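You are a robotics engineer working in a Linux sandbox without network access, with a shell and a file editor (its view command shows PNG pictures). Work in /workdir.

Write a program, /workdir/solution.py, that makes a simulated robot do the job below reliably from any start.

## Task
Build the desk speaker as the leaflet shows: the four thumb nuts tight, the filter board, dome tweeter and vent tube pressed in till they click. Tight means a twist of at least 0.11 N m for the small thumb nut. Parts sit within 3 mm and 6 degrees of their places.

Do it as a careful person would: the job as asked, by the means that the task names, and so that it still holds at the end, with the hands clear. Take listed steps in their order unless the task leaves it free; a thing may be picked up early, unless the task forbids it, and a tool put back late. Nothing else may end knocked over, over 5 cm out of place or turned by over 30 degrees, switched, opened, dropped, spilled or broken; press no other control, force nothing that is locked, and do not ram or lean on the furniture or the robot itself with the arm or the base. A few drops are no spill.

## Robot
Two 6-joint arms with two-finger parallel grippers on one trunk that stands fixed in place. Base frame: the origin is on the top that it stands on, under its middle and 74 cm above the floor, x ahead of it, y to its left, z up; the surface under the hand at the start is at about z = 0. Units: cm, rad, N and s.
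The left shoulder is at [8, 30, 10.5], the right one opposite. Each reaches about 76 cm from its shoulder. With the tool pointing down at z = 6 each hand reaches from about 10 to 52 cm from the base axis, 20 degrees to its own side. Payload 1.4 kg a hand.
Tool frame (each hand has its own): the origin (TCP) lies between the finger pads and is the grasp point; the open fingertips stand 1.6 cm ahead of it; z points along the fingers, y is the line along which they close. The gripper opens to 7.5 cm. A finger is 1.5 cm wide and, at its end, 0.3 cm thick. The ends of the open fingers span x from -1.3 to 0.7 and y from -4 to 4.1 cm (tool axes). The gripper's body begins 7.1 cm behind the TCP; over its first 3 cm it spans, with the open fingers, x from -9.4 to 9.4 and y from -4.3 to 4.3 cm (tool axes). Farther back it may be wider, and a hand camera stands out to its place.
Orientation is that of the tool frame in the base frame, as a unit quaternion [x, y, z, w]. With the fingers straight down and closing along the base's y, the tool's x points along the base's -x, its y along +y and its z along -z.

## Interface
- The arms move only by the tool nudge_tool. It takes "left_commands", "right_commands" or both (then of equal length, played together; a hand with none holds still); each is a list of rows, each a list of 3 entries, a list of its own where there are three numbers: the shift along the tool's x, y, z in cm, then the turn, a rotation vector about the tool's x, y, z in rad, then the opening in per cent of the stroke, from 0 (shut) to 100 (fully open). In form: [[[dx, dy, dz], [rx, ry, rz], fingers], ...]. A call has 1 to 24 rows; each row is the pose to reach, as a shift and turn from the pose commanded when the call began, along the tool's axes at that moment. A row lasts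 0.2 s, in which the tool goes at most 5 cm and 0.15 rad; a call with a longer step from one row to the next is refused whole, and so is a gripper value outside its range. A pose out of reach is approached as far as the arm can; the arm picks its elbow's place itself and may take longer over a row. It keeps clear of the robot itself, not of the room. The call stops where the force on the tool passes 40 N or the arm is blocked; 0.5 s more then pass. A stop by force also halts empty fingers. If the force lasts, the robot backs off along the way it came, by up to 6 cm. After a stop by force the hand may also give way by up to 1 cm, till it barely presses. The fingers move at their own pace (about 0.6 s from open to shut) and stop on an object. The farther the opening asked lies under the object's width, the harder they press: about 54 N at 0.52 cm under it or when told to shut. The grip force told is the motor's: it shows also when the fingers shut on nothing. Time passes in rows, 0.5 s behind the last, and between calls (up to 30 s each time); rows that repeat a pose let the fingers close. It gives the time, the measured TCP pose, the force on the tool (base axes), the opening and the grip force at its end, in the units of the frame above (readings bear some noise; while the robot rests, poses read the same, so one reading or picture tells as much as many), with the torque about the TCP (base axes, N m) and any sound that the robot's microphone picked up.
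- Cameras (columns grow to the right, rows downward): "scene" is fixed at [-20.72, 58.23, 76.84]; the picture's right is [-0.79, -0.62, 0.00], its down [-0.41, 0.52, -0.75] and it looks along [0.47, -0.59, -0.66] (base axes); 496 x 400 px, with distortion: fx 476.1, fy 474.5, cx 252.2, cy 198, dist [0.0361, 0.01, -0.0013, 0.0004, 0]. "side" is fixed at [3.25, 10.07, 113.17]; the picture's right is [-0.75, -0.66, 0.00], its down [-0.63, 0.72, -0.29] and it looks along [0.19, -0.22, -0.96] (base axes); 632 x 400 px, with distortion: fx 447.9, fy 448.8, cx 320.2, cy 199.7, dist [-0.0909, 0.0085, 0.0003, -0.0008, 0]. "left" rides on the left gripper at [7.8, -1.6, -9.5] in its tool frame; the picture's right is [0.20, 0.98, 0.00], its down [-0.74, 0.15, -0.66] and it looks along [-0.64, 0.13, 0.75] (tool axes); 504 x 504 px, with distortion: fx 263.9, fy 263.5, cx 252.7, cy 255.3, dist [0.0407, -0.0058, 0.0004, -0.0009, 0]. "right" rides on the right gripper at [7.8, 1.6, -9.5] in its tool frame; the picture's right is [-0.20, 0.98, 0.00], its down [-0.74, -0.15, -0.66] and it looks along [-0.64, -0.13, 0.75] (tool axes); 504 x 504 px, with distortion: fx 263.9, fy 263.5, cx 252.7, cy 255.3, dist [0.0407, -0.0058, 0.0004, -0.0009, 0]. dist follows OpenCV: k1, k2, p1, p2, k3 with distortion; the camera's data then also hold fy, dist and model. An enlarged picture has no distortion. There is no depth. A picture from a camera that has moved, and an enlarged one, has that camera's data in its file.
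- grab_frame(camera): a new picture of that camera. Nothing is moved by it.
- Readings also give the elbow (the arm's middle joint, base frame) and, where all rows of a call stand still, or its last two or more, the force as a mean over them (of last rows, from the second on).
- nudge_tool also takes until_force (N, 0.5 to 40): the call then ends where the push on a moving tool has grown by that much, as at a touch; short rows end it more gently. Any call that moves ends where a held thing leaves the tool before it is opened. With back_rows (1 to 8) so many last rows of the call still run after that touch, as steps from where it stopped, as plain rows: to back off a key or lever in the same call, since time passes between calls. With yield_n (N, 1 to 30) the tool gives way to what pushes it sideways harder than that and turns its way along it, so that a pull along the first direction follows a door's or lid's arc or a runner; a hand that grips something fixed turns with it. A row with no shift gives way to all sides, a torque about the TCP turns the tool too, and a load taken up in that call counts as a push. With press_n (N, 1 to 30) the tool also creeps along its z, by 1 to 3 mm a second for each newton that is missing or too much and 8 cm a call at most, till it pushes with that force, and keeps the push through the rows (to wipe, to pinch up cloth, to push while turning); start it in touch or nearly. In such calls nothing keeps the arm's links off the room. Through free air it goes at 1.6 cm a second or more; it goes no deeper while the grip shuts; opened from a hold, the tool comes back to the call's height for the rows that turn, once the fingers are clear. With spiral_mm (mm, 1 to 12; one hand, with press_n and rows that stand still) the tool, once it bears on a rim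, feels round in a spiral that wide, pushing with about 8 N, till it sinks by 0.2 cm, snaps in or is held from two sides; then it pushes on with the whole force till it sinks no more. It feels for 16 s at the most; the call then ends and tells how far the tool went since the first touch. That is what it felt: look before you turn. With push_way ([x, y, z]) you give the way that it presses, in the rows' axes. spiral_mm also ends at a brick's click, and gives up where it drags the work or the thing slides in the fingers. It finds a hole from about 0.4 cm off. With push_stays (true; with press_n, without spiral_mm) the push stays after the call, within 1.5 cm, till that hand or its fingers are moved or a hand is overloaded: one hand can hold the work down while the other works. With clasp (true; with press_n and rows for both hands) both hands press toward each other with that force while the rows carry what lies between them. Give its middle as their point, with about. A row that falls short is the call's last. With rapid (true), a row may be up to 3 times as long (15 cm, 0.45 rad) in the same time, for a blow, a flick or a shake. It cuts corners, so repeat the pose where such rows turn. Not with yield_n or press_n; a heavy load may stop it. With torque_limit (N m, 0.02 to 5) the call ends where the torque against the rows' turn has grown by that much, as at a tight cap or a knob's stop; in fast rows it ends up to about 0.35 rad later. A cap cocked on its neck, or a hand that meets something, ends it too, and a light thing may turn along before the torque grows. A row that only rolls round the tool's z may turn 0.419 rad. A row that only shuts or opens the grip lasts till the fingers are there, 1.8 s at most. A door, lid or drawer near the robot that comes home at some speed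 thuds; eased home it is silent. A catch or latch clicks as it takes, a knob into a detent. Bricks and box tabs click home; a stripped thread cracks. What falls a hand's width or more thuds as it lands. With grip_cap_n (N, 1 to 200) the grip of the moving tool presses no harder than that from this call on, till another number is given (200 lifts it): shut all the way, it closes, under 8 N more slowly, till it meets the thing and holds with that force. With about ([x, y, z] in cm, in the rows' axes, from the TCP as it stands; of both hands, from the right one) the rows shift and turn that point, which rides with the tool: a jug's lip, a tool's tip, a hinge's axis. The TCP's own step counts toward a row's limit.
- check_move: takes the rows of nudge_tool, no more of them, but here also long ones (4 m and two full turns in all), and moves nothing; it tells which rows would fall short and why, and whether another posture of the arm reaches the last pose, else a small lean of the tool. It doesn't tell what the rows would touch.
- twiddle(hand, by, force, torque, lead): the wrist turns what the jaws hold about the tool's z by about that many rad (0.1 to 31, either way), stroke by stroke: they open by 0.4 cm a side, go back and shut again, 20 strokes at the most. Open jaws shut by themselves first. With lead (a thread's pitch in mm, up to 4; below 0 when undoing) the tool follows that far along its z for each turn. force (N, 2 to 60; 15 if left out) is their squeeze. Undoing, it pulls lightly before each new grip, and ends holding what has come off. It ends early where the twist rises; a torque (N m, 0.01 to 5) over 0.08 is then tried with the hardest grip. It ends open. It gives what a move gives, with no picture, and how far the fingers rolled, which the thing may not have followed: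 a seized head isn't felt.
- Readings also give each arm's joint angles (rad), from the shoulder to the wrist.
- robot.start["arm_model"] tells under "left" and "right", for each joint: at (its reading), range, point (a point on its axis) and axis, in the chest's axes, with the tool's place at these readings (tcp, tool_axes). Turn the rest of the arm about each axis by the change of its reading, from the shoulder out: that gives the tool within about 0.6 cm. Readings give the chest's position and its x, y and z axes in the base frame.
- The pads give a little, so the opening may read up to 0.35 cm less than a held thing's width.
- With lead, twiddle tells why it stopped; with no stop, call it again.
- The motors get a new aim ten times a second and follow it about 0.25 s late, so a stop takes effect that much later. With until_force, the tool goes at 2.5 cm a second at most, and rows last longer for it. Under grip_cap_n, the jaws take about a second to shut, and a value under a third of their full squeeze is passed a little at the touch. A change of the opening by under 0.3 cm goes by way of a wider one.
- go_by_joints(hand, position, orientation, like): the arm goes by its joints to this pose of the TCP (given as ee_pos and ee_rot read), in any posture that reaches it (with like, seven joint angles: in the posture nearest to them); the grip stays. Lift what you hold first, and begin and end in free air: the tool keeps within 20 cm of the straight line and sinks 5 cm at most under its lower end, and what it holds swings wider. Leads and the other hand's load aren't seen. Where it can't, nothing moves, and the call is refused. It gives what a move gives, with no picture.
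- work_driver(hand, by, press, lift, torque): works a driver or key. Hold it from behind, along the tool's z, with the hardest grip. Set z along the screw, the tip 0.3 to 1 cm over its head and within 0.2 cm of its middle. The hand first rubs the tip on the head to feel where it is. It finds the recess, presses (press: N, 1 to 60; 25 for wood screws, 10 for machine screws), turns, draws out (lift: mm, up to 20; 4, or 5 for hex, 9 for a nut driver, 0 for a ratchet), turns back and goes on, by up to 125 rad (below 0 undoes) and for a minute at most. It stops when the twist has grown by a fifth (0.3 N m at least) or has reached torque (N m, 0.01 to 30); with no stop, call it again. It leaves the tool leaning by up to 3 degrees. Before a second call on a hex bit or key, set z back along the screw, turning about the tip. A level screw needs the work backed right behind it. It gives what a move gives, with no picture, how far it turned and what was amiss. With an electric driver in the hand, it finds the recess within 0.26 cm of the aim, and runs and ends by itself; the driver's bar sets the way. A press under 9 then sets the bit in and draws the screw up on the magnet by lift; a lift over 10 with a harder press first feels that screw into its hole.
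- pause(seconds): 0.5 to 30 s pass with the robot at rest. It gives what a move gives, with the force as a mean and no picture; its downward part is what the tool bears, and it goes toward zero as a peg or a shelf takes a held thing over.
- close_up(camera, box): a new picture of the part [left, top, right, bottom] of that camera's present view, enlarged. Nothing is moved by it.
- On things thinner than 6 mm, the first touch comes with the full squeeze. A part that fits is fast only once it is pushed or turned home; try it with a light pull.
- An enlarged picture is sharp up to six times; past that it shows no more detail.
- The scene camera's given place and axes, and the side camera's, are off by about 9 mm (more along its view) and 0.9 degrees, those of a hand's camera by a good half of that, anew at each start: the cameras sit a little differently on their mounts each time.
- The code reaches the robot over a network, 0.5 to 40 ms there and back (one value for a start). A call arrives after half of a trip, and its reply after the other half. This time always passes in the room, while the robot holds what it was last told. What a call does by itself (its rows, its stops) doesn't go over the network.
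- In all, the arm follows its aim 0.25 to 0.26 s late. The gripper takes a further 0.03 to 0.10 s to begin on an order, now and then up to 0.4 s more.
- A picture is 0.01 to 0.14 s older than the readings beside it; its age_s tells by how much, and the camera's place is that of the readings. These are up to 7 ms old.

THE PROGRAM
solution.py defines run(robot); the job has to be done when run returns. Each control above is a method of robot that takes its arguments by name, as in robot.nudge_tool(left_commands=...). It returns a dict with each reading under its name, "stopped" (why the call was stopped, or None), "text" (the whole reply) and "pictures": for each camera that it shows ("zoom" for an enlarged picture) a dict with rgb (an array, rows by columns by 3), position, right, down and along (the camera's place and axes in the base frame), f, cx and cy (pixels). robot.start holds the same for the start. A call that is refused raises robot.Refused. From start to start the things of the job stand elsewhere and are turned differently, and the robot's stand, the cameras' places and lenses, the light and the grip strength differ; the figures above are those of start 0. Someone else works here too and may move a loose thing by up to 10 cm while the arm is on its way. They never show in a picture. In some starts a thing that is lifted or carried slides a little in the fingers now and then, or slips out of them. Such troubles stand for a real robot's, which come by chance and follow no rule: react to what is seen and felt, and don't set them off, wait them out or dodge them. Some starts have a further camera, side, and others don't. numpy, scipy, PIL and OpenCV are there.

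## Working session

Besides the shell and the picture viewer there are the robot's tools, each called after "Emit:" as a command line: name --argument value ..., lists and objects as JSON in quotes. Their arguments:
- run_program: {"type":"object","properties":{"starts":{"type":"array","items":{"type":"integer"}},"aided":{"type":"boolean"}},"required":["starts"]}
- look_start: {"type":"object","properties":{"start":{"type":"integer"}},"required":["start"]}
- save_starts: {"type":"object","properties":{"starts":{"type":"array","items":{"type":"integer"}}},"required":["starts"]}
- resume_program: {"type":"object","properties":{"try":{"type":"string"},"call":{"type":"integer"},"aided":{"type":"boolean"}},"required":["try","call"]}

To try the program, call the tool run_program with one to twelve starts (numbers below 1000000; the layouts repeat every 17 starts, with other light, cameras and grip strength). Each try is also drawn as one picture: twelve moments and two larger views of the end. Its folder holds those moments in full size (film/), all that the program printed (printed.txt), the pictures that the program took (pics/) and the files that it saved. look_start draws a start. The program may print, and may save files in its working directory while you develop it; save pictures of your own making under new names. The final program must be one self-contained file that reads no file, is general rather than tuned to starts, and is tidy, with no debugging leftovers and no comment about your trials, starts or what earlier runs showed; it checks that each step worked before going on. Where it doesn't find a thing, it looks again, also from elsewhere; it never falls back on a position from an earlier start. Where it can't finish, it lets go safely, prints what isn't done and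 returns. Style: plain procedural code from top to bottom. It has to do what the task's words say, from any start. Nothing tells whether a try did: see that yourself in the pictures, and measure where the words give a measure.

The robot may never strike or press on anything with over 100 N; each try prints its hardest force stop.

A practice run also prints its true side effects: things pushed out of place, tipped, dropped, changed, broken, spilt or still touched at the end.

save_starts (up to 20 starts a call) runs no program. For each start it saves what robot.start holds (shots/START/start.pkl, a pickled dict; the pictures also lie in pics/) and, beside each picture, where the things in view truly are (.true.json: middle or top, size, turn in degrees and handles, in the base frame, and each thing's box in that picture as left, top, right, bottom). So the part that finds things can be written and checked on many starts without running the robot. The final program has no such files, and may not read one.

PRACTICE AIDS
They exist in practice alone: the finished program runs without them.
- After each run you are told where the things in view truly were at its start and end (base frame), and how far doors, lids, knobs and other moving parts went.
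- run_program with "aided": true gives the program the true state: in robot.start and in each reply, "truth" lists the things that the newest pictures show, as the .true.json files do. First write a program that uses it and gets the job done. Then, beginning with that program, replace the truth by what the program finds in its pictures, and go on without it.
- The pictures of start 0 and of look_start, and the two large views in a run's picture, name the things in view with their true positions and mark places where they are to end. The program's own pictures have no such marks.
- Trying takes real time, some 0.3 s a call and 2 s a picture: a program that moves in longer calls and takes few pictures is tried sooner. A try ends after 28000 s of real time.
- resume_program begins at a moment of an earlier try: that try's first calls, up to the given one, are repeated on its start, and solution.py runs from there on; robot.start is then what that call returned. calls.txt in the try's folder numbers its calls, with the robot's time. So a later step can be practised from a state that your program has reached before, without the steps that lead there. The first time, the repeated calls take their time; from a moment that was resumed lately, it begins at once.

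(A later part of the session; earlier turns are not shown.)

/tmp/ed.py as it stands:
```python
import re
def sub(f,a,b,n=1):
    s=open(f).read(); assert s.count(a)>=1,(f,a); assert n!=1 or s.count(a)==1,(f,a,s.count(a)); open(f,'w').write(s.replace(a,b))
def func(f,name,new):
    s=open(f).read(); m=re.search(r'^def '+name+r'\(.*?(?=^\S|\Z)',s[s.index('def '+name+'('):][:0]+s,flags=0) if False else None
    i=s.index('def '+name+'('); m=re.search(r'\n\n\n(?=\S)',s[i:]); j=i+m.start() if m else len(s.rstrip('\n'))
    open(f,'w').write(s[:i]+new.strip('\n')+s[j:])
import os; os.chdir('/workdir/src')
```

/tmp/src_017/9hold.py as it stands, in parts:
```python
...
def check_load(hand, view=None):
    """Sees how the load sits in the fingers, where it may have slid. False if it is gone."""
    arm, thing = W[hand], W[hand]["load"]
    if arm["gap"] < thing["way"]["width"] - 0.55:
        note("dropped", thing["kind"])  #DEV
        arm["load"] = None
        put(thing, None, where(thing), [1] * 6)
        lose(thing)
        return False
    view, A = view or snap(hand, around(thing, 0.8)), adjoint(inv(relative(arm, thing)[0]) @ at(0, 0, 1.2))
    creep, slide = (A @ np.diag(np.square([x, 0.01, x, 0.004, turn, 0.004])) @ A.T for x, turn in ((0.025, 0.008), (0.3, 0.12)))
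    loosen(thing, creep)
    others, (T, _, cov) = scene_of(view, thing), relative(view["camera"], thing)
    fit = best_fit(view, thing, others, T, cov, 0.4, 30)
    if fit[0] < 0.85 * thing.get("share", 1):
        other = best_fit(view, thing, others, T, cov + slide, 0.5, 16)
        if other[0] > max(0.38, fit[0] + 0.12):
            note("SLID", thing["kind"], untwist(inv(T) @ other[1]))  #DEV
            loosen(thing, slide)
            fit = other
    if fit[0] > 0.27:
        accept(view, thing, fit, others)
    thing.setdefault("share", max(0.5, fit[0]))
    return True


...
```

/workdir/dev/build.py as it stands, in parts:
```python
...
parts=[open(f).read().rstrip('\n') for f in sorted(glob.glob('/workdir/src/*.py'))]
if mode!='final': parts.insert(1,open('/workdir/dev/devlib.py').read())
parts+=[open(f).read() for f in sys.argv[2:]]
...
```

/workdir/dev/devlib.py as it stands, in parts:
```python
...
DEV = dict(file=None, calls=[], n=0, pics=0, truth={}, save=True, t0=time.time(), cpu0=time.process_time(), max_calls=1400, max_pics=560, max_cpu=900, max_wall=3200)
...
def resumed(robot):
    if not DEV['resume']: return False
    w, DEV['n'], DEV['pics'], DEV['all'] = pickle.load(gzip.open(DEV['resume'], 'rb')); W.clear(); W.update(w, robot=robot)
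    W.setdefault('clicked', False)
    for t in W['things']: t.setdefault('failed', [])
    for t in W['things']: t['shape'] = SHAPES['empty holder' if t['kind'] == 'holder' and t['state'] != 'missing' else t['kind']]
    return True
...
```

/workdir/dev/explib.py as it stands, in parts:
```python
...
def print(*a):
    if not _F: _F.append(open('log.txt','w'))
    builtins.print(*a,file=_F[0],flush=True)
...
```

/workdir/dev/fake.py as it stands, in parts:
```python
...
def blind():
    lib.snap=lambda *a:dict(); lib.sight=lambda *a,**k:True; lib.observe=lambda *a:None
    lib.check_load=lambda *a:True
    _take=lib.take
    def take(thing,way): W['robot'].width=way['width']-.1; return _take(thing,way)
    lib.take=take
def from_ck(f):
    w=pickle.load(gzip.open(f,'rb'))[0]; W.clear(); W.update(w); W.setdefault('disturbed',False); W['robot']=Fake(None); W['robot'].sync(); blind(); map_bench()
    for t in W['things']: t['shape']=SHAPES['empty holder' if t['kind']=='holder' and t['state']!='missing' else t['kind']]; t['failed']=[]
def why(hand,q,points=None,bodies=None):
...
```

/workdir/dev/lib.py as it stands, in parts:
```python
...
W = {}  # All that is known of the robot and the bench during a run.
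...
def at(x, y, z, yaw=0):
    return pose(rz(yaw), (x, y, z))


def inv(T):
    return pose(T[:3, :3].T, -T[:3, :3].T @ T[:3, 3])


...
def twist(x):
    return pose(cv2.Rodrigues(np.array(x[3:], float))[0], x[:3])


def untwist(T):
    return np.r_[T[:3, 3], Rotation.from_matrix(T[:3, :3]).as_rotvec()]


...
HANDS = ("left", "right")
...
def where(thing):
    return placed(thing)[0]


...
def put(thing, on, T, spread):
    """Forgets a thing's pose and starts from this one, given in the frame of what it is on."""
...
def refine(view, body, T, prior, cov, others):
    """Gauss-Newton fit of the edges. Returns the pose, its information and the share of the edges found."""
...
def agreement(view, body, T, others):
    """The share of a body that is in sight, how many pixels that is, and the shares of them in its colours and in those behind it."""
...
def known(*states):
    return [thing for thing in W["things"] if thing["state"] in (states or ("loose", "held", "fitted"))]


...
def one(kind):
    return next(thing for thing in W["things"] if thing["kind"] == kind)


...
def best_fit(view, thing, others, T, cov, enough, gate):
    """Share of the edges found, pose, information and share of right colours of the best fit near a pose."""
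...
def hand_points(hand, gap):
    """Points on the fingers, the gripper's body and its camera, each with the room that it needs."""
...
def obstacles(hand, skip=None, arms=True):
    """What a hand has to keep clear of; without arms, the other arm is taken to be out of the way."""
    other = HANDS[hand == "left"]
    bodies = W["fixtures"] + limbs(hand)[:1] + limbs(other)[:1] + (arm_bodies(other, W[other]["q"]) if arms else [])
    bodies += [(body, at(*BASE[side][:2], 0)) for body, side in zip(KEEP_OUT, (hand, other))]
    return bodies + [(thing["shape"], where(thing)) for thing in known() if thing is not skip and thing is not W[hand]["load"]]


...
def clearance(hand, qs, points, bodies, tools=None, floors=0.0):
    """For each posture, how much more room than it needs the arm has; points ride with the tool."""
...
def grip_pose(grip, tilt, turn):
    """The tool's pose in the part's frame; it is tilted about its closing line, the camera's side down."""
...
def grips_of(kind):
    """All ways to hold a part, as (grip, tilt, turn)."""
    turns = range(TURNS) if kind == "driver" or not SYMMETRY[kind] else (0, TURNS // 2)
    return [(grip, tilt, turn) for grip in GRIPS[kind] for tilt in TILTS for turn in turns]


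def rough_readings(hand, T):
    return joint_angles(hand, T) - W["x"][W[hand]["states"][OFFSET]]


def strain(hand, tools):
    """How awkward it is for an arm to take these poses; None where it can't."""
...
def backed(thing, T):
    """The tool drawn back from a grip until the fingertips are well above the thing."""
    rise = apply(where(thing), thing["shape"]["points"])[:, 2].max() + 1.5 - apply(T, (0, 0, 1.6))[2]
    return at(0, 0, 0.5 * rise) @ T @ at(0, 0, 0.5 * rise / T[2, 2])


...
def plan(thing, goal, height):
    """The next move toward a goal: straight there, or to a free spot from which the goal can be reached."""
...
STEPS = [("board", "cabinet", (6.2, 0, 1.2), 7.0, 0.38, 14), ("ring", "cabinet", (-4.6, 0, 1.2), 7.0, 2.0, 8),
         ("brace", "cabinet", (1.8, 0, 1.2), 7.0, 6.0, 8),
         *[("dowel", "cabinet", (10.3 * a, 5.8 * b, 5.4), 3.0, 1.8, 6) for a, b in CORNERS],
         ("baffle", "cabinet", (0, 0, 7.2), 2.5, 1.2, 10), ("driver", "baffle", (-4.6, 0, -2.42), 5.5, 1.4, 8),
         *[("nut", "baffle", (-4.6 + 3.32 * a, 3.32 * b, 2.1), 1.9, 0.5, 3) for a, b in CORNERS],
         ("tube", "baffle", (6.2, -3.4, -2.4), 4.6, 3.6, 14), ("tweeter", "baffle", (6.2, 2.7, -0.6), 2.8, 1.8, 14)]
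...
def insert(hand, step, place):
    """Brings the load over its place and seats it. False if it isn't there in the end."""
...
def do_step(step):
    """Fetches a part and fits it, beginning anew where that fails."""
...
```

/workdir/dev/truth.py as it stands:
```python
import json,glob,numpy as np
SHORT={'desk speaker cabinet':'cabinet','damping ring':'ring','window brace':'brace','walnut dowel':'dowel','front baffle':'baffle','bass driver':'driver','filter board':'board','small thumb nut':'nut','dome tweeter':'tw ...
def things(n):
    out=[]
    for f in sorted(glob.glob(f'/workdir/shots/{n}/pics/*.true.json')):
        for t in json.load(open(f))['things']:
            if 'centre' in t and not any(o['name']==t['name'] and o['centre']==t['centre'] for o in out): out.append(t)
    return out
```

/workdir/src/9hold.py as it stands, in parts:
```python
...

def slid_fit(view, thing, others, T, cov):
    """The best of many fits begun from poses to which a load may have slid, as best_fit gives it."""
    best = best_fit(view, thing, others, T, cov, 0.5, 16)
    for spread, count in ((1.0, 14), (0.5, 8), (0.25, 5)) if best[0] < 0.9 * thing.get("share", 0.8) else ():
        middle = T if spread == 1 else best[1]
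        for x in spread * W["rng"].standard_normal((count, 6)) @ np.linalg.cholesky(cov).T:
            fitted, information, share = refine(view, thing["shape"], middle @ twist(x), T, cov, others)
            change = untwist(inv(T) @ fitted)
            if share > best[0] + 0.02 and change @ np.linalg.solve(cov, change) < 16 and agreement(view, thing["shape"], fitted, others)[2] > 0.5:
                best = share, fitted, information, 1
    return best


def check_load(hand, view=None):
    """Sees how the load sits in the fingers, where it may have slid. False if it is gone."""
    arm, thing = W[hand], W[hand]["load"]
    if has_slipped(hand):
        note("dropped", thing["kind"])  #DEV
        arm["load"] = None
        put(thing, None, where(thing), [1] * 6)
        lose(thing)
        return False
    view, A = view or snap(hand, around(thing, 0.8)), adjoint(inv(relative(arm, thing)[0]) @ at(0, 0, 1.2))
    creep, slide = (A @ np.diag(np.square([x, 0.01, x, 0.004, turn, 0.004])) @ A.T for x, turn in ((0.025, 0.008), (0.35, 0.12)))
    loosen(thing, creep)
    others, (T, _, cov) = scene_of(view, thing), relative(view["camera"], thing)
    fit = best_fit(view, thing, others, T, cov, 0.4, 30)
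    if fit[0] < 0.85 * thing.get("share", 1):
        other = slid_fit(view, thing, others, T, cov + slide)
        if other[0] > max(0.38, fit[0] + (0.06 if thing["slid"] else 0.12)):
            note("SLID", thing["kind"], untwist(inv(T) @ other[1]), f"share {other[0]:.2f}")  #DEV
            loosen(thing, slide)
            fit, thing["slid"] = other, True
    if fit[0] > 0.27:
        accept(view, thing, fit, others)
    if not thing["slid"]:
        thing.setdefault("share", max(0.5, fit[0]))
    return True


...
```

```bash
cd /workdir; cat > /tmp/e21.py <<'E'
import sys; sys.path.insert(0,'/tmp')
from ed import *
func('9hold.py','slid_fit','''
def scattered_fit(view, body, others, T, cov, best):
    """Betters a fit by beginning it anew from many poses, at first all round the expected one and then ever nearer the best."""
    for spread, count in ((1.0, 12), (0.5, 7), (0.25, 4)):
        middle = T if spread == 1 else best[1]
        for x in spread * W["rng"].standard_normal((count, 6)) @ np.linalg.cholesky(cov).T:
            fitted, information, share = refine(view, body, middle @ twist(x), T, cov, others)
            change = untwist(inv(T) @ fitted)
            if share > best[0] + 0.02 and change @ np.linalg.solve(cov, change) < 16 and agreement(view, body, fitted, others)[2] > 0.5:
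                best = share, fitted, information, 1
    return best
''')
sub('9hold.py','''        other = slid_fit(view, thing, others, T, cov + slide)
''','''        other = best_fit(view, thing, others, T, cov + slide, 0.5, 16)
        if other[0] < 0.78 and (thing["slid"] or other[0] > fit[0] + 0.12 or fit[0] < 0.7 * min(0.7, thing.get("share", 1))):
            other = scattered_fit(view, thing["shape"], others, T, cov + slide, other)
''')
E
python3 /tmp/e21.py; python3 dev/build.py lib
python3 - <<'E'
import re
s=open('/workdir/dev/fake.py').read()
s=s.replace("W.setdefault('disturbed',False);","W.setdefault('disturbed',False); W['begun']=True;").replace("t['failed']=[]","t['failed']=[]; t.setdefault('astray',False)")
s=s.replace("    lib.check_load=lambda *a:True\n","    lib.check_load=lambda *a:True\n")
open('/workdir/dev/fake.py','w').write(s)
s=open('/workdir/dev/devlib.py').read()
s=s.replace("for t in W['things']: t.setdefault('failed', [])","for t in W['things']: t.setdefault('failed', []); t.setdefault('astray', False)\n    W['begun'] = True")
open('/workdir/dev/devlib.py','w').write(s)
E
python3 dev/build.py lib
cat > /tmp/t6.py <<'E'
import sys; sys.path.insert(0,'/workdir/dev')
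from fake import *
run,k0,k1=sys.argv[1],int(sys.argv[2]),int(sys.argv[3]); from_ck(f'/workdir/runs/{run}/ck{k0}.pkl'); lib.DEV['file']=open(f'/tmp/fake_{run}.txt','w')
lib.snap=lambda name,*a:dict(camera=W['cameras'][name])
print([(t['kind'],t['state'][0],where(t)[:2,3].round(0).tolist()) for t in known()])
_drag=lib.drag
def drag(t): W['robot'].width=.6; return _drag(t)
lib.drag=drag
for k in range(k0,k1):
    step=STEPS[k]; t=time.time(); ok=lib.do_step(step); print(f"{step[0][:3]}{'' if ok else '!!'}{time.time()-t:.0f}",end=' ',flush=True)
print()
E
(timeout 200 python3 /tmp/t6.py 017_start87 7 9 > /tmp/o1.txt 2>&1 &  timeout 200 python3 /tmp/t6.py 017_start98 5 7 > /tmp/o2.txt 2>&1; wait); cat /tmp/o1.txt /tmp/o2.txt; grep -E "PLAN|MAKEWAY|no route|explore|blocked" /tmp/fake_017_start87.txt /tmp/fake_017_start98.txt | cut -c1-200| head -50
```

```text
[0] leaflet 1.1 False
[('cabinet', 'l', [31.0, 27.0]), ('baffle', 'l', [65.0, -13.0]), ('holder', 'l', [29.0, -0.0]), ('driver', 'l', [75.0, 8.0]), ('brace', 'f', [31.0, 29.0]), ('ring', 'f', [31.0, 23.0]), ('tweeter', 'l', [81.0, -26.0]), ('tube', 'l', [49.0, -3.0]), ('board', 'f', [31.0, 34.0]), ('nut', 'l', [24.0, 11.0]), ('nut', 'l', [43.0, -17.0]), ('nut', 'l', [34.0, -15.0]), ('nut', 'l', [14.0, 3.0]), ('dowel', 'f', [36.0, 17.0]), ('dowel', 'f', [25.0, 17.0]), ('dowel', 'f', [36.0, 38.0]), ('dowel', 'f', [25.0, 38.0])]
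baf1 dri3 
[0] leaflet 1.6227907 (array([ 45., -26.]), np.float64(-89.99999999999999))
[('cabinet', 'l', [32.0, 27.0]), ('baffle', 'l', [74.0, -18.0]), ('holder', 'l', [25.0, -5.0]), ('driver', 'l', [55.0, 20.0]), ('brace', 'f', [34.0, 27.0]), ('ring', 'f', [27.0, 27.0]), ('tweeter', 'l', [70.0, -6.0]), ('tube', 'l', [20.0, -19.0]), ('board', 'f', [38.0, 27.0]), ('nut', 'l', [31.0, -8.0]), ('nut', 'l', [30.0, 3.0]), ('nut', 'l', [-1.0, -26.0]), ('nut', 'l', [11.0, 9.0]), ('dowel', 'f', [22.0, 21.0]), ('dowel', 'f', [22.0, 33.0])]
dow!!14 dow!!13 
/tmp/fake_017_start87.txt:[0] PLAN baffle ('right', 2, 24, 12, False, 2.52)
/tmp/fake_017_start87.txt:[12] PLAN baffle ('left', 2, 24, 12, True, 2.74)
/tmp/fake_017_start87.txt:[13] MAKEWAY right
/tmp/fake_017_start87.txt:[26] PLAN driver None
/tmp/fake_017_start87.txt:[35] PLAN driver ('left', 0, 56, 23, True, 1.82)
```

```bash
cd /workdir; grep -E "FOUND dowel|PLAN dowel|guard" runs/017_start98/log.txt | cut -c1-220 | head -30; cat > /tmp/t7.py <<'E'
import sys; sys.path.insert(0,'/workdir/dev')
from fake import *
from_ck('/workdir/runs/017_start98/ck5.pkl'); lib.DEV['file']=open('/tmp/f.txt','w')
th=next(x for x in known('missing') if x['kind']=='dowel'); put(th,None,at(-5.7,-4.6,0),[.05]*3+[.002]*3); th['state']='loose'
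t=time.time(); w=plan(th,where(one('cabinet'))@at(*STEPS[5][2]),3); print(w and (w['hand'],np.degrees(w['way'][1]),w['final'],w['goal'][:3,3]),time.time()-t)
start=where(th)
for hand in HANDS:
  B=obstacles(hand,th,arms=False); n=0; R=[]
  for way in grips_of('dowel'):
    G=grip_pose(*way); tools=[start@G,backed(th,start@G)]
    if (start@G)[2,2]<-.3 and strain(hand,tools):
        qs=[rough_readings(hand,T) for T in tools]; c=clearance(hand,qs,hand_points(hand,2.4),B,tools).min(); R.append((c,round(np.degrees(way[1])),way[2],qs[0]))
  R.sort(key=lambda r:-r[0]); print(hand,len(R))
  for r in R[:5]: print('  ',r,why(hand,r[3],hand_points(hand,2.4),B))
E
python3 /tmp/t7.py
```

```text
[22] FOUND dowel [26.93 13.59 -0.  ] yaw -0 err [ 0.23 -0.1  -0.  ] tilt 0
[27] FOUND dowel [ 34.99 -23.88   0.  ] yaw 0 err [-0.11 -0.28  0.  ] tilt 0
[36] FOUND dowel [48.23  2.21 -0.  ] yaw -0 err [-0.37 -0.39 -0.  ] tilt 0
[162] PLAN dowel ('left', 0, 0, 22, True, 0.39)
[187] guard left [21.55 32.86  9.11] [ 0.24  0.13 -0.96] every row is in reach
[187] PLAN dowel ('left', 0, 16, 22, True, 0.95)
[228] guard left [21.4  32.59  9.03] [ 0.42  0.41 -0.81] every row is in reach
[228] PLAN dowel ('left', 0, 36, 20, True, 1.71)
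[269] FOUND dowel [43.39 33.48  0.  ] yaw 0 err [21.59  0.48 -5.4 ] tilt 0
[269] PLAN dowel None
[292] PLAN dowel None
[523] guard right [ -1.31 -25.33   2.1 ] [-0.   -0.41 -0.91] 19.3 cm and 0.768 rad; no clear posture reaches the last pose from here; it does with the tool turned by [0.0, -0.244, 0.105] rad about the base axes)
[524] guard right [ -1.6  -25.19   2.05] [ 0.26 -0.46 -0.85] would fall short: row 1 (row 1: the arm would meet the robot's body; short by 20.1 cm and 1.012 rad; another posture of the arm reaches the last pose)
[525] guard right [ -1.46 -25.13   2.05] [ 0.14 -0.51 -0.85] would fall short: row 1 (row 1: the arm would meet the robot's body; short by 19.9 cm and 0.908 rad; another posture of the arm reaches the last pose)
[526] guard right [ -1.6  -25.19   2.05] [ 0.26 -0.46 -0.85] would fall short: row 1 (row 1: the arm would meet the robot's body; short by 20.1 cm and 1.012 rad; another posture of the arm reaches the last pose)
[527] guard right [ -1.31 -25.33   2.1 ] [-0.   -0.41 -0.91] 19.3 cm and 0.768 rad; no clear posture reaches the last pose from here; it does with the tool turned by [0.0, -0.244, 0.105] rad about the base axes)
[528] guard right [ -1.6  -25.19   2.05] [ 0.26 -0.46 -0.85] would fall short: row 1 (row 1: the arm would meet the robot's body; short by 20.1 cm and 1.012 rad; another posture of the arm reaches the last pose)
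[0] leaflet 1.6227907 (array([ 45., -26.]), np.float64(-89.99999999999999))
('right', np.float64(48.00000000000001), True, array([42.2 , 21.05,  5.29])) 0.8245134353637695
left 199
   (np.float64(0.12960000038146968), -39, 11, array([ 2.27,  0.71,  1.49,  1.28,  2.18, -1.05])) [(0.3, 'tool', 0, array([-4., -1., 17.])), (0.9, 'tool', 'floor', array([-6., -6.,  1.]))]
   (np.float64(-0.11460809707641606), -32, 9, array([ 2.26,  0.33,  2.01,  0.76,  2.13, -1.7 ])) [(0.0, 'tool', 0, array([-2., -2., 17.])), (0.9, 'tool', 'floor', array([-7., -5.,  1.]))]
   (np.float64(-0.13306589508056643), 48, 22, array([2.18, 0.43, 1.75, 1.07, 2.41, 1.68])) [(-0.4, 'tool', 0, array([-4., -2., 10.])), (-0.2, 'tool', 'floor', array([-17.,   3.,   1.]))]
   (np.float64(-0.156436637878418), 44, 23, array([2.14, 0.56, 1.54, 1.34, 2.3 , 1.97])) [(-0.3, 'tool', 0, array([-4., -1., 10.])), (0.7, 'tool', 'floor', array([-18.,  -1.,   1.]))]
   (np.float64(-0.33204751014709477), -16, 10, array([ 2.15,  0.4 ,  1.77,  1.  ,  1.85, -1.53])) [(-0.1, 'tool', 0, array([-3., -2., 16.])), (0.9, 'tool', 'floor', array([-7., -5.,  1.]))]
right 214
   (np.float64(1.9259999999999997), -39, 15, array([ 2.53,  0.21,  2.26,  0.81,  2.19, -1.34])) [(1.5, 'tool', 'floor', array([-7., -4.,  2.])), (2.0, 'tool', 0, array([-4., -5.,  2.]))]
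   (np.float64(1.9052523384094238), -39, 14, array([ 2.49,  0.38,  2.05,  1.02,  2.14, -1.07])) [(1.5, 'tool', 'floor', array([-7., -3.,  2.])), (1.9, 'tool', 0, array([-6., -3.,  2.]))]
   (np.float64(1.7468371017203006), 44, 2, array([2.31, 0.2 , 2.06, 1.1 , 2.27, 1.88])) [(1.3, 'tool', 'floor', array([-17., -12.,   2.])), (1.8, 'tool', 0, array([-6., -3., 11.]))]
   (np.float64(1.7468371017203006), 44, 3, array([2.32, 0.04, 2.23, 0.85, 2.29, 1.53])) [(1.4, 'tool', 'floor', array([-15., -14.,   2.])), (1.9, 'tool', 0, array([-4., -5., 11.]))]
   (np.float64(1.6045097122192382), -39, 16, array([ 2.54,  0.03,  2.48,  0.58,  2.2 , -1.66])) [(1.5, 'tool', 'floor', array([-7., -4.,  2.])), (1.6, 'tool', 0, array([-4., -5.,  2.]))]
```

```bash
cd /workdir; for r in 017_start98 015_start30 015_start47; do echo == $r; grep -E "try .* dowel \[ *-[0-9]|FOUND dowel|lost dowel" runs/$r/log.txt | cut -c1-160 | head -14; done; grep -E "^\[[0-9]+\] (scan|tile)" runs/017_start98/log.txt | cut -c1-80 | awk '{printf "%s; ", $0}' | cut -c1-3500; ls runs/017_start98/pics | head -5; python3 - <<'E'
import sys; sys.path.insert(0,'/workdir/dev')
from truth import things
for t in things(13): print(t['name'],t.get('centre'))
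E
```

```text
== 017_start98
[22] FOUND dowel [26.93 13.59 -0.  ] yaw -0 err [ 0.23 -0.1  -0.  ] tilt 0
[27] FOUND dowel [ 34.99 -23.88   0.  ] yaw 0 err [-0.11 -0.28  0.  ] tilt 0
[36] FOUND dowel [48.23  2.21 -0.  ] yaw -0 err [-0.37 -0.39 -0.  ] tilt 0
[38] try scene dowel [-6.03 -4.94] score -1.20 share 0.60 part 1.00 px 158 match 0.70
[48] try scene dowel [-5.8  -4.74] score -1.36 share 0.55 part 1.00 px 159 match 0.62
[189] lost dowel [48.61  2.55 -0.04]
[201] try scene dowel [-5.6  -4.77] score -1.21 share 0.63 part 1.00 px 147 match 0.75
[206] try right dowel [-8.46 31.8 ] score -2.20 share 0.03 part 1.00 px 80 match 0.31
[206] try right dowel [-13.2   30.83] score -2.28 share 0.00 part 1.00 px 92 match 0.27
[208] try right dowel [-0.46 35.2 ] score -2.01 share 0.26 part 0.93 px 99 match 1.00
[269] FOUND dowel [43.39 33.48  0.  ] yaw 0 err [21.59  0.48 -5.4 ] tilt 0
[274] try scene dowel [-5.6  -4.74] score -1.31 share 0.72 part 0.98 px 200 match 0.70
[275] try scene dowel [-5.6  -4.74] score -1.34 share 0.59 part 1.00 px 138 match 0.66
[296] try scene dowel [-5.6  -4.71] score -0.99 share 0.00 part 0.11 px 22 match 0.56
== 015_start30
[21] FOUND dowel [26.73 12.79 -0.  ] yaw -0 err [ 0.04 -0.91 -0.  ] tilt 0
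[28] FOUND dowel [ 35.07 -23.85  -0.  ] yaw -0 err [-0.03 -0.25 -0.  ] tilt 0
[37] try right dowel [-13.63  30.11] score -2.30 share 0.00 part 1.00 px 64 match 0.29
[39] try right dowel [-5.97 35.  ] score -2.15 share 0.17 part 1.00 px 93 match 0.82
[39] try right dowel [-8.23 31.8 ] score -2.37 share 0.00 part 1.00 px 88 match 0.32
[46] try left dowel [-12.8   16.11] score -2.14 share 0.00 part 1.00 px 124 match 0.25
== 015_start47
[21] FOUND dowel [26.15 13.83 -0.  ] yaw -0 err [-0.55  0.13 -0.  ] tilt 0
[25] FOUND dowel [ 34.42 -23.6   -0.  ] yaw 0 err [-0.68 -0.   -0.  ] tilt 0
[37] try right dowel [-13.63  30.03] score -2.31 share 0.04 part 1.00 px 65 match 0.30
[39] try right dowel [-3.63 31.8 ] score -2.08 share 0.00 part 1.00 px 101 match 0.30
[19] scan left 18.468360164263053; [21] scan left 19.921237887456385; [23] scan left 14.590164551651984; [26] scan right 20.021034634134583; [28] scan right 17.65983334215747; [30] scan right 16.750199955645876; [34] tile side 352.38984260508005 [ 4.  13.   0.5]; [35] tile scene 259.25918905567795 [ 75.  -13.    0.5]; [36] tile scene 216.69772063247825 [ -7.  -38.    0.5]; [37] tile scene 108.81510472544286 [-13.   -9.    0.5]; [38] tile side 86.73775280171665 [58.  23.   0.5]; [39] tile side 80.10832003737949 [ 74.  -17.    0.5]; [40] tile side 65.32902883291686 [ 13.  -34.    0.5]; [42] scan left 84.193387184324; [44] scan left 65.71797119858834; [46] scan left 66.25614692948866; [47] tile scene 21.971237657419284 [ 5.  -2.   0.5]; [48] tile side 25.33900433538992 [30.  36.   0.5]; [49] tile side 19.822277979782164 [-5.  -1.   0.5]; [52] scan right 36.3162957777346; [190] tile side 1215.7010694467222 [51.  16.   0.5]; [191] tile scene 406.7802304507021 [55.  16.   0.5]; [193] scan left 352.09223529707; [194] tile scene 185.96957689535293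 [ 76.  -22.    0.5]; [195] tile side 96.66296723493181 [-1.  10.   0.5]; [196] tile side 71.18697175237867 [ 12.  -36.    0.5]; [198] scan left 147.3173971522959; [199] tile side 52.70518493293798 [ 75.  -19.    0.5]; [200] tile scene 38.57293977788996 [-18.   -8.    0.5]; [202] scan left 86.07285536226023; [205] scan right 66.91331988928793; [207] scan right 48.940828914968385; [208] tile side 17.228189067561047 [-21.  -75.    0.5]; [210] scan right 30.56096990962197; [211] tile scene 13.619749727748395 [ 16.  -21.    0.5]; [212] tile side 12.17400666641479 [32.  37.   0.5]; [213] tile side 10.402295274717455 [-11.   -2.    0.5]; [214] tile side 9.903141715472938 [ 16.  -13.    0.5]; [216] scan right 21.49958143356458; [218] scan right 14.17766738650113; [219] tile side 7.313033777288117 [-12.   26.    0.5]; [221] scan right 12.484621757485833; [224] scan left 13.408997233445973; [226] scan left 8.593162347091681; [266] tile scene 91.45802103318003 [ 72.  -25.    0.5]; [267] tile side 17.064744451948172 [ 72.  -25.    0.5]; [268] tile side 5.738923654700855 [31.  36.   0.5]; [269] tile scene 304.53763418676016 [70.   0.   0.5]; [270] tile side 275.0035103621036 [16.   6.   0.5]; [271] tile side 164.80568026575855 [53.  26.   0.5]; [272] tile scene 165.21334133058605 [ 79.  -28.    0.5]; [273] tile scene 141.46299538518315 [-12.  -34.    0.5]; [274] tile scene 53.5043519579217 [-7.   2.   0.5]; [275] tile side 53.75947119339005 [ 74.  -17.    0.5]; [276] tile scene 49.18091250164251 [49.  24.   0.5]; [278] scan left 98.62467826560298; [279] tile side 35.36030573013802 [ 11.  -38.    0.5]; [282] scan right 67.89898474775853; [283] tile side 21.862814451875522 [-12.   25.    0.5]; [284] tile side 12.937335669254786 [26.  36.   0.5]; [286] scan right 28.49935668566375; [287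] tile side 10.641838074777343 [-20.  -71.    0.5]; [289] scan right 27.285670788437823; [293] scan right 731.3663487633746; [294] tile scene 287.7159603903432 [73.  -5.   0.5]; [295] tile scene 196.09829829889816 [ -5.  -32.    0.5]; [296] tile side 136.54816391776552 [ 29.  -19.    0.5]; [297] tile side 139.15188026230715 [49.  25.   0.5]; [298] tile scene 96.40490492253032 [ 75.  -29.    0.5]; [299] tile side 85.07728064933058 [-5.  12.   0.5]; [300] tile scene 49.224325563660244 [-10.   -6.    0.5]; [301] tile side 51.03540649165737 [ 76.  -14.    0.5]; [303] scan right 100.03724953147392; [304] tile side 26.629022494508952 [20.  2
000_left.json
000_left.png
000_right.json
000_right.png
000_scene.json
desk speaker cabinet [47.0, -12.4, 3.6]
damping ring [6.5, -10.2, 1.1]
window brace [24.5, -5.0, 3.6]
walnut dowel [48.6, 2.6, 1.5]
walnut dowel [26.7, 13.7, 1.5]
walnut dowel [-5.7, -4.6, 1.5]
walnut dowel [35.1, -23.6, 1.5]
front baffle [73.7, -18.0, 2.5]
bass driver [55.7, 15.4, 3.5]
filter board [26.9, -20.1, 1.3]
small thumb nut [-1.2, -25.6, 0.7]
small thumb nut [30.5, 3.1, 0.7]
small thumb nut [31.1, -7.5, 0.7]
small thumb nut [10.8, 8.8, 0.7]
dome tweeter [70.4, -5.6, 1.4]
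bass vent tube [20.3, -19.1, 2.3]
```

```bash
cd /workdir; cat > /tmp/tr.py <<'E'
import sys,re,glob; sys.path.insert(0,'/workdir/dev')
import numpy as np
from truth import things, SHORT
R=[]
for d in sorted(glob.glob('/workdir/runs/01[4-7]_start*')):
    s=int(d.split('start')[-1]); T=[(SHORT.get(t['name']),np.array(t['centre'][:2])) for t in things(s%17) if 'centre' in t]
    try: L=open(d+'/log.txt').read()
    except: continue
    for m in re.finditer(r'\[(\d+)\] try (\w+) (\w+) \[ *(\S+) +(\S+?) *\] score (\S+) share (\S+) part (\S+) px (\S+) match (\S+)',L):
        n,cam,k,x,y,sc,sh,pa,px,ma=m.groups()
        if k in('dowel','nut','tweeter','tube','ring','board') and float(pa)>.55 and float(px)>50 and float(sh)>.4 and float(ma)>.45:
            e=min(np.linalg.norm(c-(float(x),float(y))) for kk,c in T if kk==k)
            ok=float(ma)>.75 and float(sh)>=(.58 if k=='dowel' else .5)
            if not ok or e>3: R.append((k,e<3,ok,d[-11:],cam,x,y,sh,ma,px))
for r in sorted(R): print(*r)
E
python3 /tmp/tr.py | awk '{print}' | head -120
```

```text
Traceback (most recent call last):
  File "/tmp/tr.py", line 12, in <module>
    e=min(np.linalg.norm(c-(float(x),float(y))) for kk,c in T if kk==k)
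ValueError: min() iterable argument is empty
```

```bash
cd /workdir; sed -i 's/e=min(np.linalg.norm(c-(float(x),float(y))) for kk,c in T if kk==k)/e=min([np.linalg.norm(c-(float(x),float(y))) for kk,c in T if kk==k]+[99])/' /tmp/tr.py; python3 /tmp/tr.py | head -120
```

```text
board False False 017_start86 left 50.15 7.81 0.46 0.77 2975
board False False 017_start86 left 50.15 7.81 0.47 0.76 2967
board False False 017_start86 left 50.15 7.81 0.47 0.77 2982
board False False 17_start104 left 13.7 -11.75 0.42 0.79 6913
board False False 17_start104 left 13.7 -11.75 0.42 0.79 6915
board False False 17_start104 left 13.7 -11.98 0.43 0.79 6928
board False False 17_start104 left 7.65 -13.56 0.47 0.83 6397
board False False 17_start104 left 7.65 -13.56 0.48 0.83 6395
board False False 17_start104 left 7.88 -13.33 0.48 0.83 6388
board False True 015_start19 left 14.61 -5.9 0.74 0.88 2161
board False True 015_start19 left 14.84 -5.9 0.75 0.89 2164
board False True 015_start19 left 15.3 -5.9 0.75 0.89 2152
board False True 015_start36 left 14.61 -5.9 0.78 0.90 2009
board False True 015_start36 left 14.84 -5.9 0.78 0.90 2012
board False True 015_start36 left 15.29 -5.9 0.78 0.89 2014
board False True 017_start86 scene 50.15 7.57 0.66 0.87 2175
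board False True 017_start86 scene 50.15 7.8 0.66 0.88 2162
board False True 017_start86 scene 50.15 8.03 0.65 0.87 2168
board False True 017_start92 right 60.09 -48.67 0.58 0.92 3004
board False True 017_start92 right 60.31 -48.44 0.58 0.92 3001
board False True 017_start92 right 60.31 -48.67 0.59 0.92 2988
board False True 17_start104 left 7.41 -14.45 0.62 0.91 6199
board False True 17_start104 left 7.87 -14.45 0.63 0.91 6197
board False True 17_start104 left 8.1 -14.45 0.63 0.91 6183
board False True 17_start104 side 12.8 -14.68 0.57 0.80 756
board False True 17_start104 side 12.8 -14.91 0.53 0.78 765
board False True 17_start104 side 13.94 -11.53 0.69 0.89 1079
board False True 17_start104 side 13.94 -11.53 0.70 0.89 1081
board False True 17_start104 side 14.16 -11.53 0.69 0.89 1085
board False True 17_start104 side 7.22 -13.33 0.77 0.86 1016
board False True 17_start104 side 7.22 -13.33 0.78 0.86 1017
board False True 17_start104 side 7.45 -13.33 0.78 0.86 1021
board True False 014_start60 left 35.1 10.97 0.41 0.85 3882
board True False 014_start60 right 34.89 10.28 0.66 0.73 921
board True False 014_start60 right 34.89 10.51 0.65 0.74 924
board True False 014_start60 right 34.89 10.51 0.66 0.73 922
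board True False 014_start60 right 34.89 10.52 0.55 0.73 1154
board True False 014_start60 right 34.89 10.75 0.55 0.73 1159
board True False 014_start60 right 35.11 10.29 0.53 0.73 1154
board True False 015_start68 left 47.03 -20.32 0.48 0.69 302
board True False 017_start89 left 18.2 18.83 0.57 0.74 2927
board True False 017_start89 left 18.43 19.06 0.57 0.74 2916
board True False 017_start89 left 18.43 19.29 0.57 0.74 2916
board True False 017_start89 right 18.65 18.82 0.66 0.72 1517
board True False 017_start89 right 18.65 19.05 0.66 0.72 1520
board True False 017_start89 right 18.65 19.28 0.65 0.72 1512
dowel False False 014_start51 right 54.74 30.74 0.41 0.78 92
dowel False False 014_start55 left 53.29 50.06 0.48 0.74 99
dowel False False 014_start61 left 55. -0.97 0.53 0.99 387
dowel False False 014_start61 right 43.4 7.4 0.53 0.97 65
dowel False False 014_start62 left 39.97 48.74 0.44 0.63 190
dowel False False 015_start19 left 28.2 -17.83 0.74 0.62 84
dowel False False 015_start19 right 33.69 -9. 0.71 0.70 113
dowel False False 015_start36 left 28.6 -18.71 0.48 0.78 213
dowel False False 015_start36 left 28.77 -19.26 0.48 0.78 213
dowel False False 015_start36 left 28.8 -19.23 0.79 0.73 77
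dowel False False 015_start54 right 34.2 24.63 0.52 0.94 57
dowel False False 015_start56 right 38.2 42.26 0.52 0.93 60
dowel False False 015_start68 right 23.74 -30.46 0.54 0.92 582
dowel False False 015_start68 right 55.74 -25.34 0.44 0.75 169
dowel False False 015_start72 left 55.46 49.66 0.50 0.81 99
dowel False False 015_start75 right 40.17 31.06 0.45 0.92 154
dowel False False 015_start75 right 40.6 30.89 0.48 0.83 82
dowel False False 017_start86 scene 56.46 61.69 0.42 0.69 135
dowel False False 017_start86 side 46.17 62.17 0.41 0.99 92
dowel False False 017_start87 left 27.77 -18.69 0.76 0.75 83
dowel False False 017_start88 right 33.57 36.23 0.54 0.92 79
dowel False False 017_start88 right 33.77 24.63 0.41 0.90 89
dowel False False 017_start90 left 38.66 42.54 0.53 0.99 79
dowel False False 017_start90 left 39.17 41.31 0.41 0.70 170
dowel False False 017_start90 left 39.4 32.26 0.47 0.83 274
dowel False False 017_start90 left 39.4 32.34 0.50 0.84 265
dowel False False 017_start90 left 40.34 -11.31 0.43 0.68 84
dowel False False 017_start90 left 42. -12.31 0.45 0.90 109
dowel False False 017_start90 right 38.8 42.09 0.42 0.75 127
dowel False False 017_start90 right 39. 41.86 0.48 0.96 57
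dowel False False 017_start90 scene 14. 11.2 0.50 0.92 119
dowel False False 017_start90 side 38.94 41.09 0.49 0.60 181
dowel False False 017_start90 side 38.97 41.09 0.47 0.61 185
dowel False False 017_start90 side 38.97 41.09 0.49 0.60 186
dowel False False 017_start90 side 38.97 41.09 0.54 0.62 186
dowel False False 017_start90 side 38.97 41.31 0.44 0.59 194
dowel False False 017_start90 side 39.17 29.49 0.41 0.56 189
dowel False False 017_start90 side 39.17 29.49 0.44 0.63 172
dowel False False 017_start90 side 39.17 29.49 0.49 0.63 188
dowel False False 017_start90 side 39.17 29.49 0.50 0.61 190
dowel False False 017_start90 side 39.17 29.49 0.53 0.65 199
dowel False False 017_start90 side 39.17 29.51 0.46 0.64 190
dowel False False 017_start90 side 39.17 29.51 0.49 0.60 195
dowel False False 017_start90 side 39.17 29.51 0.49 0.62 197
dowel False False 017_start90 side 39.17 29.51 0.50 0.62 196
dowel False False 017_start90 side 39.17 29.51 0.50 0.65 185
dowel False False 017_start90 side 39.17 29.51 0.51 0.55 167
dowel False False 017_start90 side 39.17 29.51 0.51 0.64 177
dowel False False 017_start90 side 39.17 29.51 0.53 0.65 193
dowel False False 017_start90 side 39.17 29.51 0.57 0.58 194
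dowel False False 017_start90 side 39.17 29.97 0.50 0.79 156
dowel False False 017_start90 side 39.17 41.09 0.41 0.60 190
dowel False False 017_start90 side 39.17 41.09 0.41 0.62 191
dowel False False 017_start90 side 39.17 41.09 0.43 0.65 189
dowel False False 017_start90 side 39.17 41.09 0.45 0.58 173
dowel False False 017_start90 side 39.17 41.09 0.45 0.61 185
dowel False False 017_start90 side 39.17 41.09 0.46 0.62 192
dowel False False 017_start90 side 39.17 41.09 0.50 0.55 186
dowel False False 017_start90 side 39.17 41.09 0.50 0.61 185
dowel False False 017_start90 side 39.17 41.09 0.54 0.62 187
dowel False False 017_start90 side 39.17 41.14 0.42 0.66 192
dowel False False 017_start90 side 39.2 41.09 0.58 0.62 185
dowel False False 017_start90 side 39.37 40.69 0.53 0.61 186
dowel False False 017_start90 side 39.4 29.51 0.41 0.64 190
dowel False False 017_start90 side 39.57 28.89 0.49 0.63 196
dowel False False 017_start90 side 39.57 40.71 0.43 0.61 192
dowel False False 017_start90 side 54.17 41.49 0.51 0.66 190
dowel False False 017_start90 side 54.37 29.66 0.42 0.69 170
dowel False False 017_start90 side 54.37 29.89 0.53 0.63 199
dowel False False 017_start90 side 54.4 41.29 0.44 0.65 175
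dowel False False 017_start90 side 54.4 41.29 0.53 0.74 191
dowel False False 017_start90 side 54.4 41.49 0.41 0.65 183
dowel False False 017_start90 side 54.4 41.49 0.42 0.66 181
dowel False False 017_start90 side 54.4 41.49 0.47 0.64 178
```

```bash
cd /workdir; python3 /tmp/tr.py | grep -v "start90\|^board" | awk '!($1=="dowel" && $2=="False" && $3=="False" && $8<0.56)' | awk '{k=$1" "$2" "$3" "$4" "int($6)" "int($7); if(!(k in s)){s[k]=1; print}}' | head -80; grep -E "board" runs/017_start104/log.txt | grep -v "try\|fit " | cut -c1-200 | head -40
```

```text
dowel False False 015_start19 left 28.2 -17.83 0.74 0.62 84
dowel False False 015_start19 right 33.69 -9. 0.71 0.70 113
dowel False False 015_start36 left 28.8 -19.23 0.79 0.73 77
dowel False False 017_start87 left 27.77 -18.69 0.76 0.75 83
dowel False False 017_start98 right 68.2 -25.86 0.56 0.48 55
dowel False True 014_start51 right 23.43 -30.49 0.77 0.84 212
dowel False True 014_start59 left 21.86 19.97 0.83 0.86 299
dowel False True 014_start59 left 27.17 -16.8 0.74 0.87 123
dowel False True 014_start60 left 53.83 25.03 0.62 0.99 66
dowel False True 015_start19 left 17.17 7.37 0.71 0.87 266
dowel False True 015_start19 left 28.4 -18.6 0.76 0.85 206
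dowel False True 015_start19 left 33.77 -8.66 0.84 0.82 94
dowel False True 015_start19 right 5.63 -4.43 0.64 0.91 303
dowel False True 015_start36 left 17.83 6.26 0.79 0.95 335
dowel False True 015_start36 left 27.91 -18.86 0.78 0.82 275
dowel False True 015_start36 left 34.11 -9.26 0.78 0.83 163
dowel False True 015_start36 right 5.63 -4.63 0.68 0.92 342
dowel False True 015_start56 left 51.71 -18.69 0.68 0.77 111
dowel False True 017_start85 left 25.09 -30.06 0.74 0.99 224
dowel False True 017_start87 left 17. 7.37 0.58 0.93 315
dowel False True 017_start87 left 28.23 -19.89 0.75 0.87 207
dowel False True 017_start87 left 33.37 -8.8 1.00 0.82 73
dowel False True 017_start87 scene 4. -5.14 0.83 0.96 116
dowel False True 017_start98 side 43.63 33.57 0.72 1.00 163
dowel False True 17_start104 left 17.03 7.46 0.80 0.97 318
dowel False True 17_start104 left 28.2 -17.86 0.89 0.77 78
dowel False True 17_start104 left 33.54 -8.03 0.83 0.90 88
dowel False True 17_start104 left 5.17 -4.4 0.63 0.88 201
dowel True False 014_start51 left 26. -33.6 0.59 0.69 100
dowel True False 014_start51 left 52.77 -25.06 0.89 0.70 97
dowel True False 014_start52 left 15.17 4.14 0.69 0.55 211
dowel True False 014_start57 left 48.29 -17.89 0.83 0.71 69
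dowel True False 014_start57 left 50.26 -25.51 0.91 0.74 61
dowel True False 014_start59 left 17.29 16. 0.85 0.75 231
dowel True False 014_start59 left 18.49 11.03 0.81 0.73 181
dowel True False 014_start59 right 18.63 10.63 0.61 0.57 109
dowel True False 014_start60 left 27.94 11.8 0.52 0.88 397
dowel True False 014_start60 right 27.06 12.2 0.61 0.48 102
dowel True False 014_start60 right 27.14 13.14 0.86 0.65 361
dowel True False 014_start60 right 6.97 -3.23 0.52 0.87 308
dowel True False 014_start61 left 17. 9.2 0.76 0.72 335
dowel True False 014_start61 right 17.2 8.86 0.68 0.48 136
dowel True False 014_start61 right 48.2 1.49 0.76 0.72 78
dowel True False 014_start62 right 14.54 20.11 0.57 0.55 59
dowel True False 014_start62 right 14.94 18.06 0.82 0.74 244
dowel True False 014_start62 right 15. 17.8 0.70 0.49 94
dowel True False 014_start62 right 15.17 18. 0.56 0.49 109
dowel True False 014_start62 right 49.66 14.43 0.78 0.73 99
dowel True False 014_start63 left 53.2 28.49 0.66 0.67 85
dowel True False 014_start66 right 23.09 5.06 0.89 0.70 109
dowel True False 014_start66 right 39.91 15.8 0.62 0.74 82
dowel True False 015_start30 left 34.66 -23.4 0.41 0.60 72
dowel True False 015_start30 left 48.2 2.29 0.70 0.54 87
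dowel True False 015_start30 left 48.46 1.91 0.83 0.67 110
dowel True False 015_start47 left 34.34 -23.54 0.52 0.79 222
dowel True False 015_start47 left 47.66 2.89 0.70 0.70 121
dowel True False 015_start47 left 48.6 2.63 0.79 0.68 160
dowel True False 015_start54 left 43.49 -12.31 0.88 0.72 70
dowel True False 015_start65 right 22.14 11.63 0.79 0.72 147
dowel True False 015_start65 right 22.34 12.11 0.86 0.69 164
dowel True False 015_start65 right 32.86 -19.51 0.51 1.00 468
dowel True False 015_start77 right 26.74 12.23 0.64 0.66 122
dowel True False 017_start85 left 53.83 -24.14 0.77 0.75 73
dowel True False 017_start86 right 15.03 4.51 0.72 0.63 169
dowel True False 017_start86 right 50.71 27.43 0.68 0.60 139
dowel True False 017_start88 left 37.31 -13.49 0.54 0.89 82
dowel True False 017_start88 left 43.86 -12.69 0.88 0.74 70
dowel True False 017_start88 right 42.63 -12.57 0.85 0.74 95
dowel True False 017_start89 left 37.97 -16.11 0.88 0.69 79
dowel True False 017_start89 left 40.54 -9.49 0.83 0.69 83
dowel True False 017_start92 left 26.8 -20.46 0.54 1.00 78
dowel True False 017_start92 left 41.31 -18.83 0.79 0.75 79
dowel True False 017_start94 left 26.4 11.97 0.56 0.89 338
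dowel True False 017_start94 right 26.34 13.2 0.61 0.61 156
dowel True False 017_start94 side 26.2 12. 0.45 0.64 114
dowel True False 017_start95 right 19.14 9.49 0.75 0.65 207
dowel True False 017_start95 scene 48.63 13.91 0.48 0.80 126
dowel True False 017_start98 left 48.46 2.69 0.62 0.56 112
dowel True False 017_start98 right 26.8 12.83 0.68 0.63 133
dowel True False 017_start98 right 48.06 1.91 0.78 0.58 134
[36] FOUND board [  1.73 -14.75  -0.  ] yaw 146 err [-0.07 -0.15 -0.  ] tilt 0
[76] PLAN board ('right', 0, 0, 0, False, 0.81)
[95] PLAN board ('left', 1, 0, 12, True, 1.15)
[104] PLAN board ('left', 0, 16, 0, True, 1.53)
[106] lost board [14.89 -6.17  0.  ]
[108] FOUND board [ 13.84 -11.71  -0.  ] yaw 42 err [-0.06  0.09 -0.  ] tilt 0
[108] PLAN board ('left', 2, 16, 12, True, 2.69)
[110] lost board [ 13.84 -11.71  -0.  ]
[112] FOUND board [ 11.5  -15.07  -0.  ] yaw 5 err [-0.1   0.13 -0.  ] tilt 0
[112] PLAN board ('left', 1, 8, 12, True, 3.4)
[115] lost board [ 11.5  -15.07  -0.  ]
[116] FOUND board [  7.57 -14.36  -0.01] yaw -13 err [ 0.27 -0.16 -0.01] tilt 0
[116] PLAN board ('left', 0, 16, 0, True, 3.77)
[125] lost board [  7.57 -14.36  -0.01]
[128] FOUND board [  7.15 -13.28  -0.  ] yaw -41 err [ 0.05  0.12 -0.  ] tilt 0
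[154] PLAN board ('left', 1, 16, 12, True, 5.79)
[172] ENTER board 0 [ 0.08 -0.04 -0.5 ] [-0.12 -0.23  0.11]
[173] PUSH board [ 0.05 -0.06 -0.1 ] [-0.14 -0.28  0.15]
[176] PLACED board True [-0.01  0.01 -0.02] [ 0.53  0.16 -0.07] True TRUE in cabinet [6.18 0.01 2.5 ] foot [1.2, 3.8] yaw 0 tilt 0 cabinet [29.4, 27.1, 3.6] 29.0
[790] end board fitted [34.73 30.28  1.17] err [-0.07  0.18 -0.03] tilt 0
```

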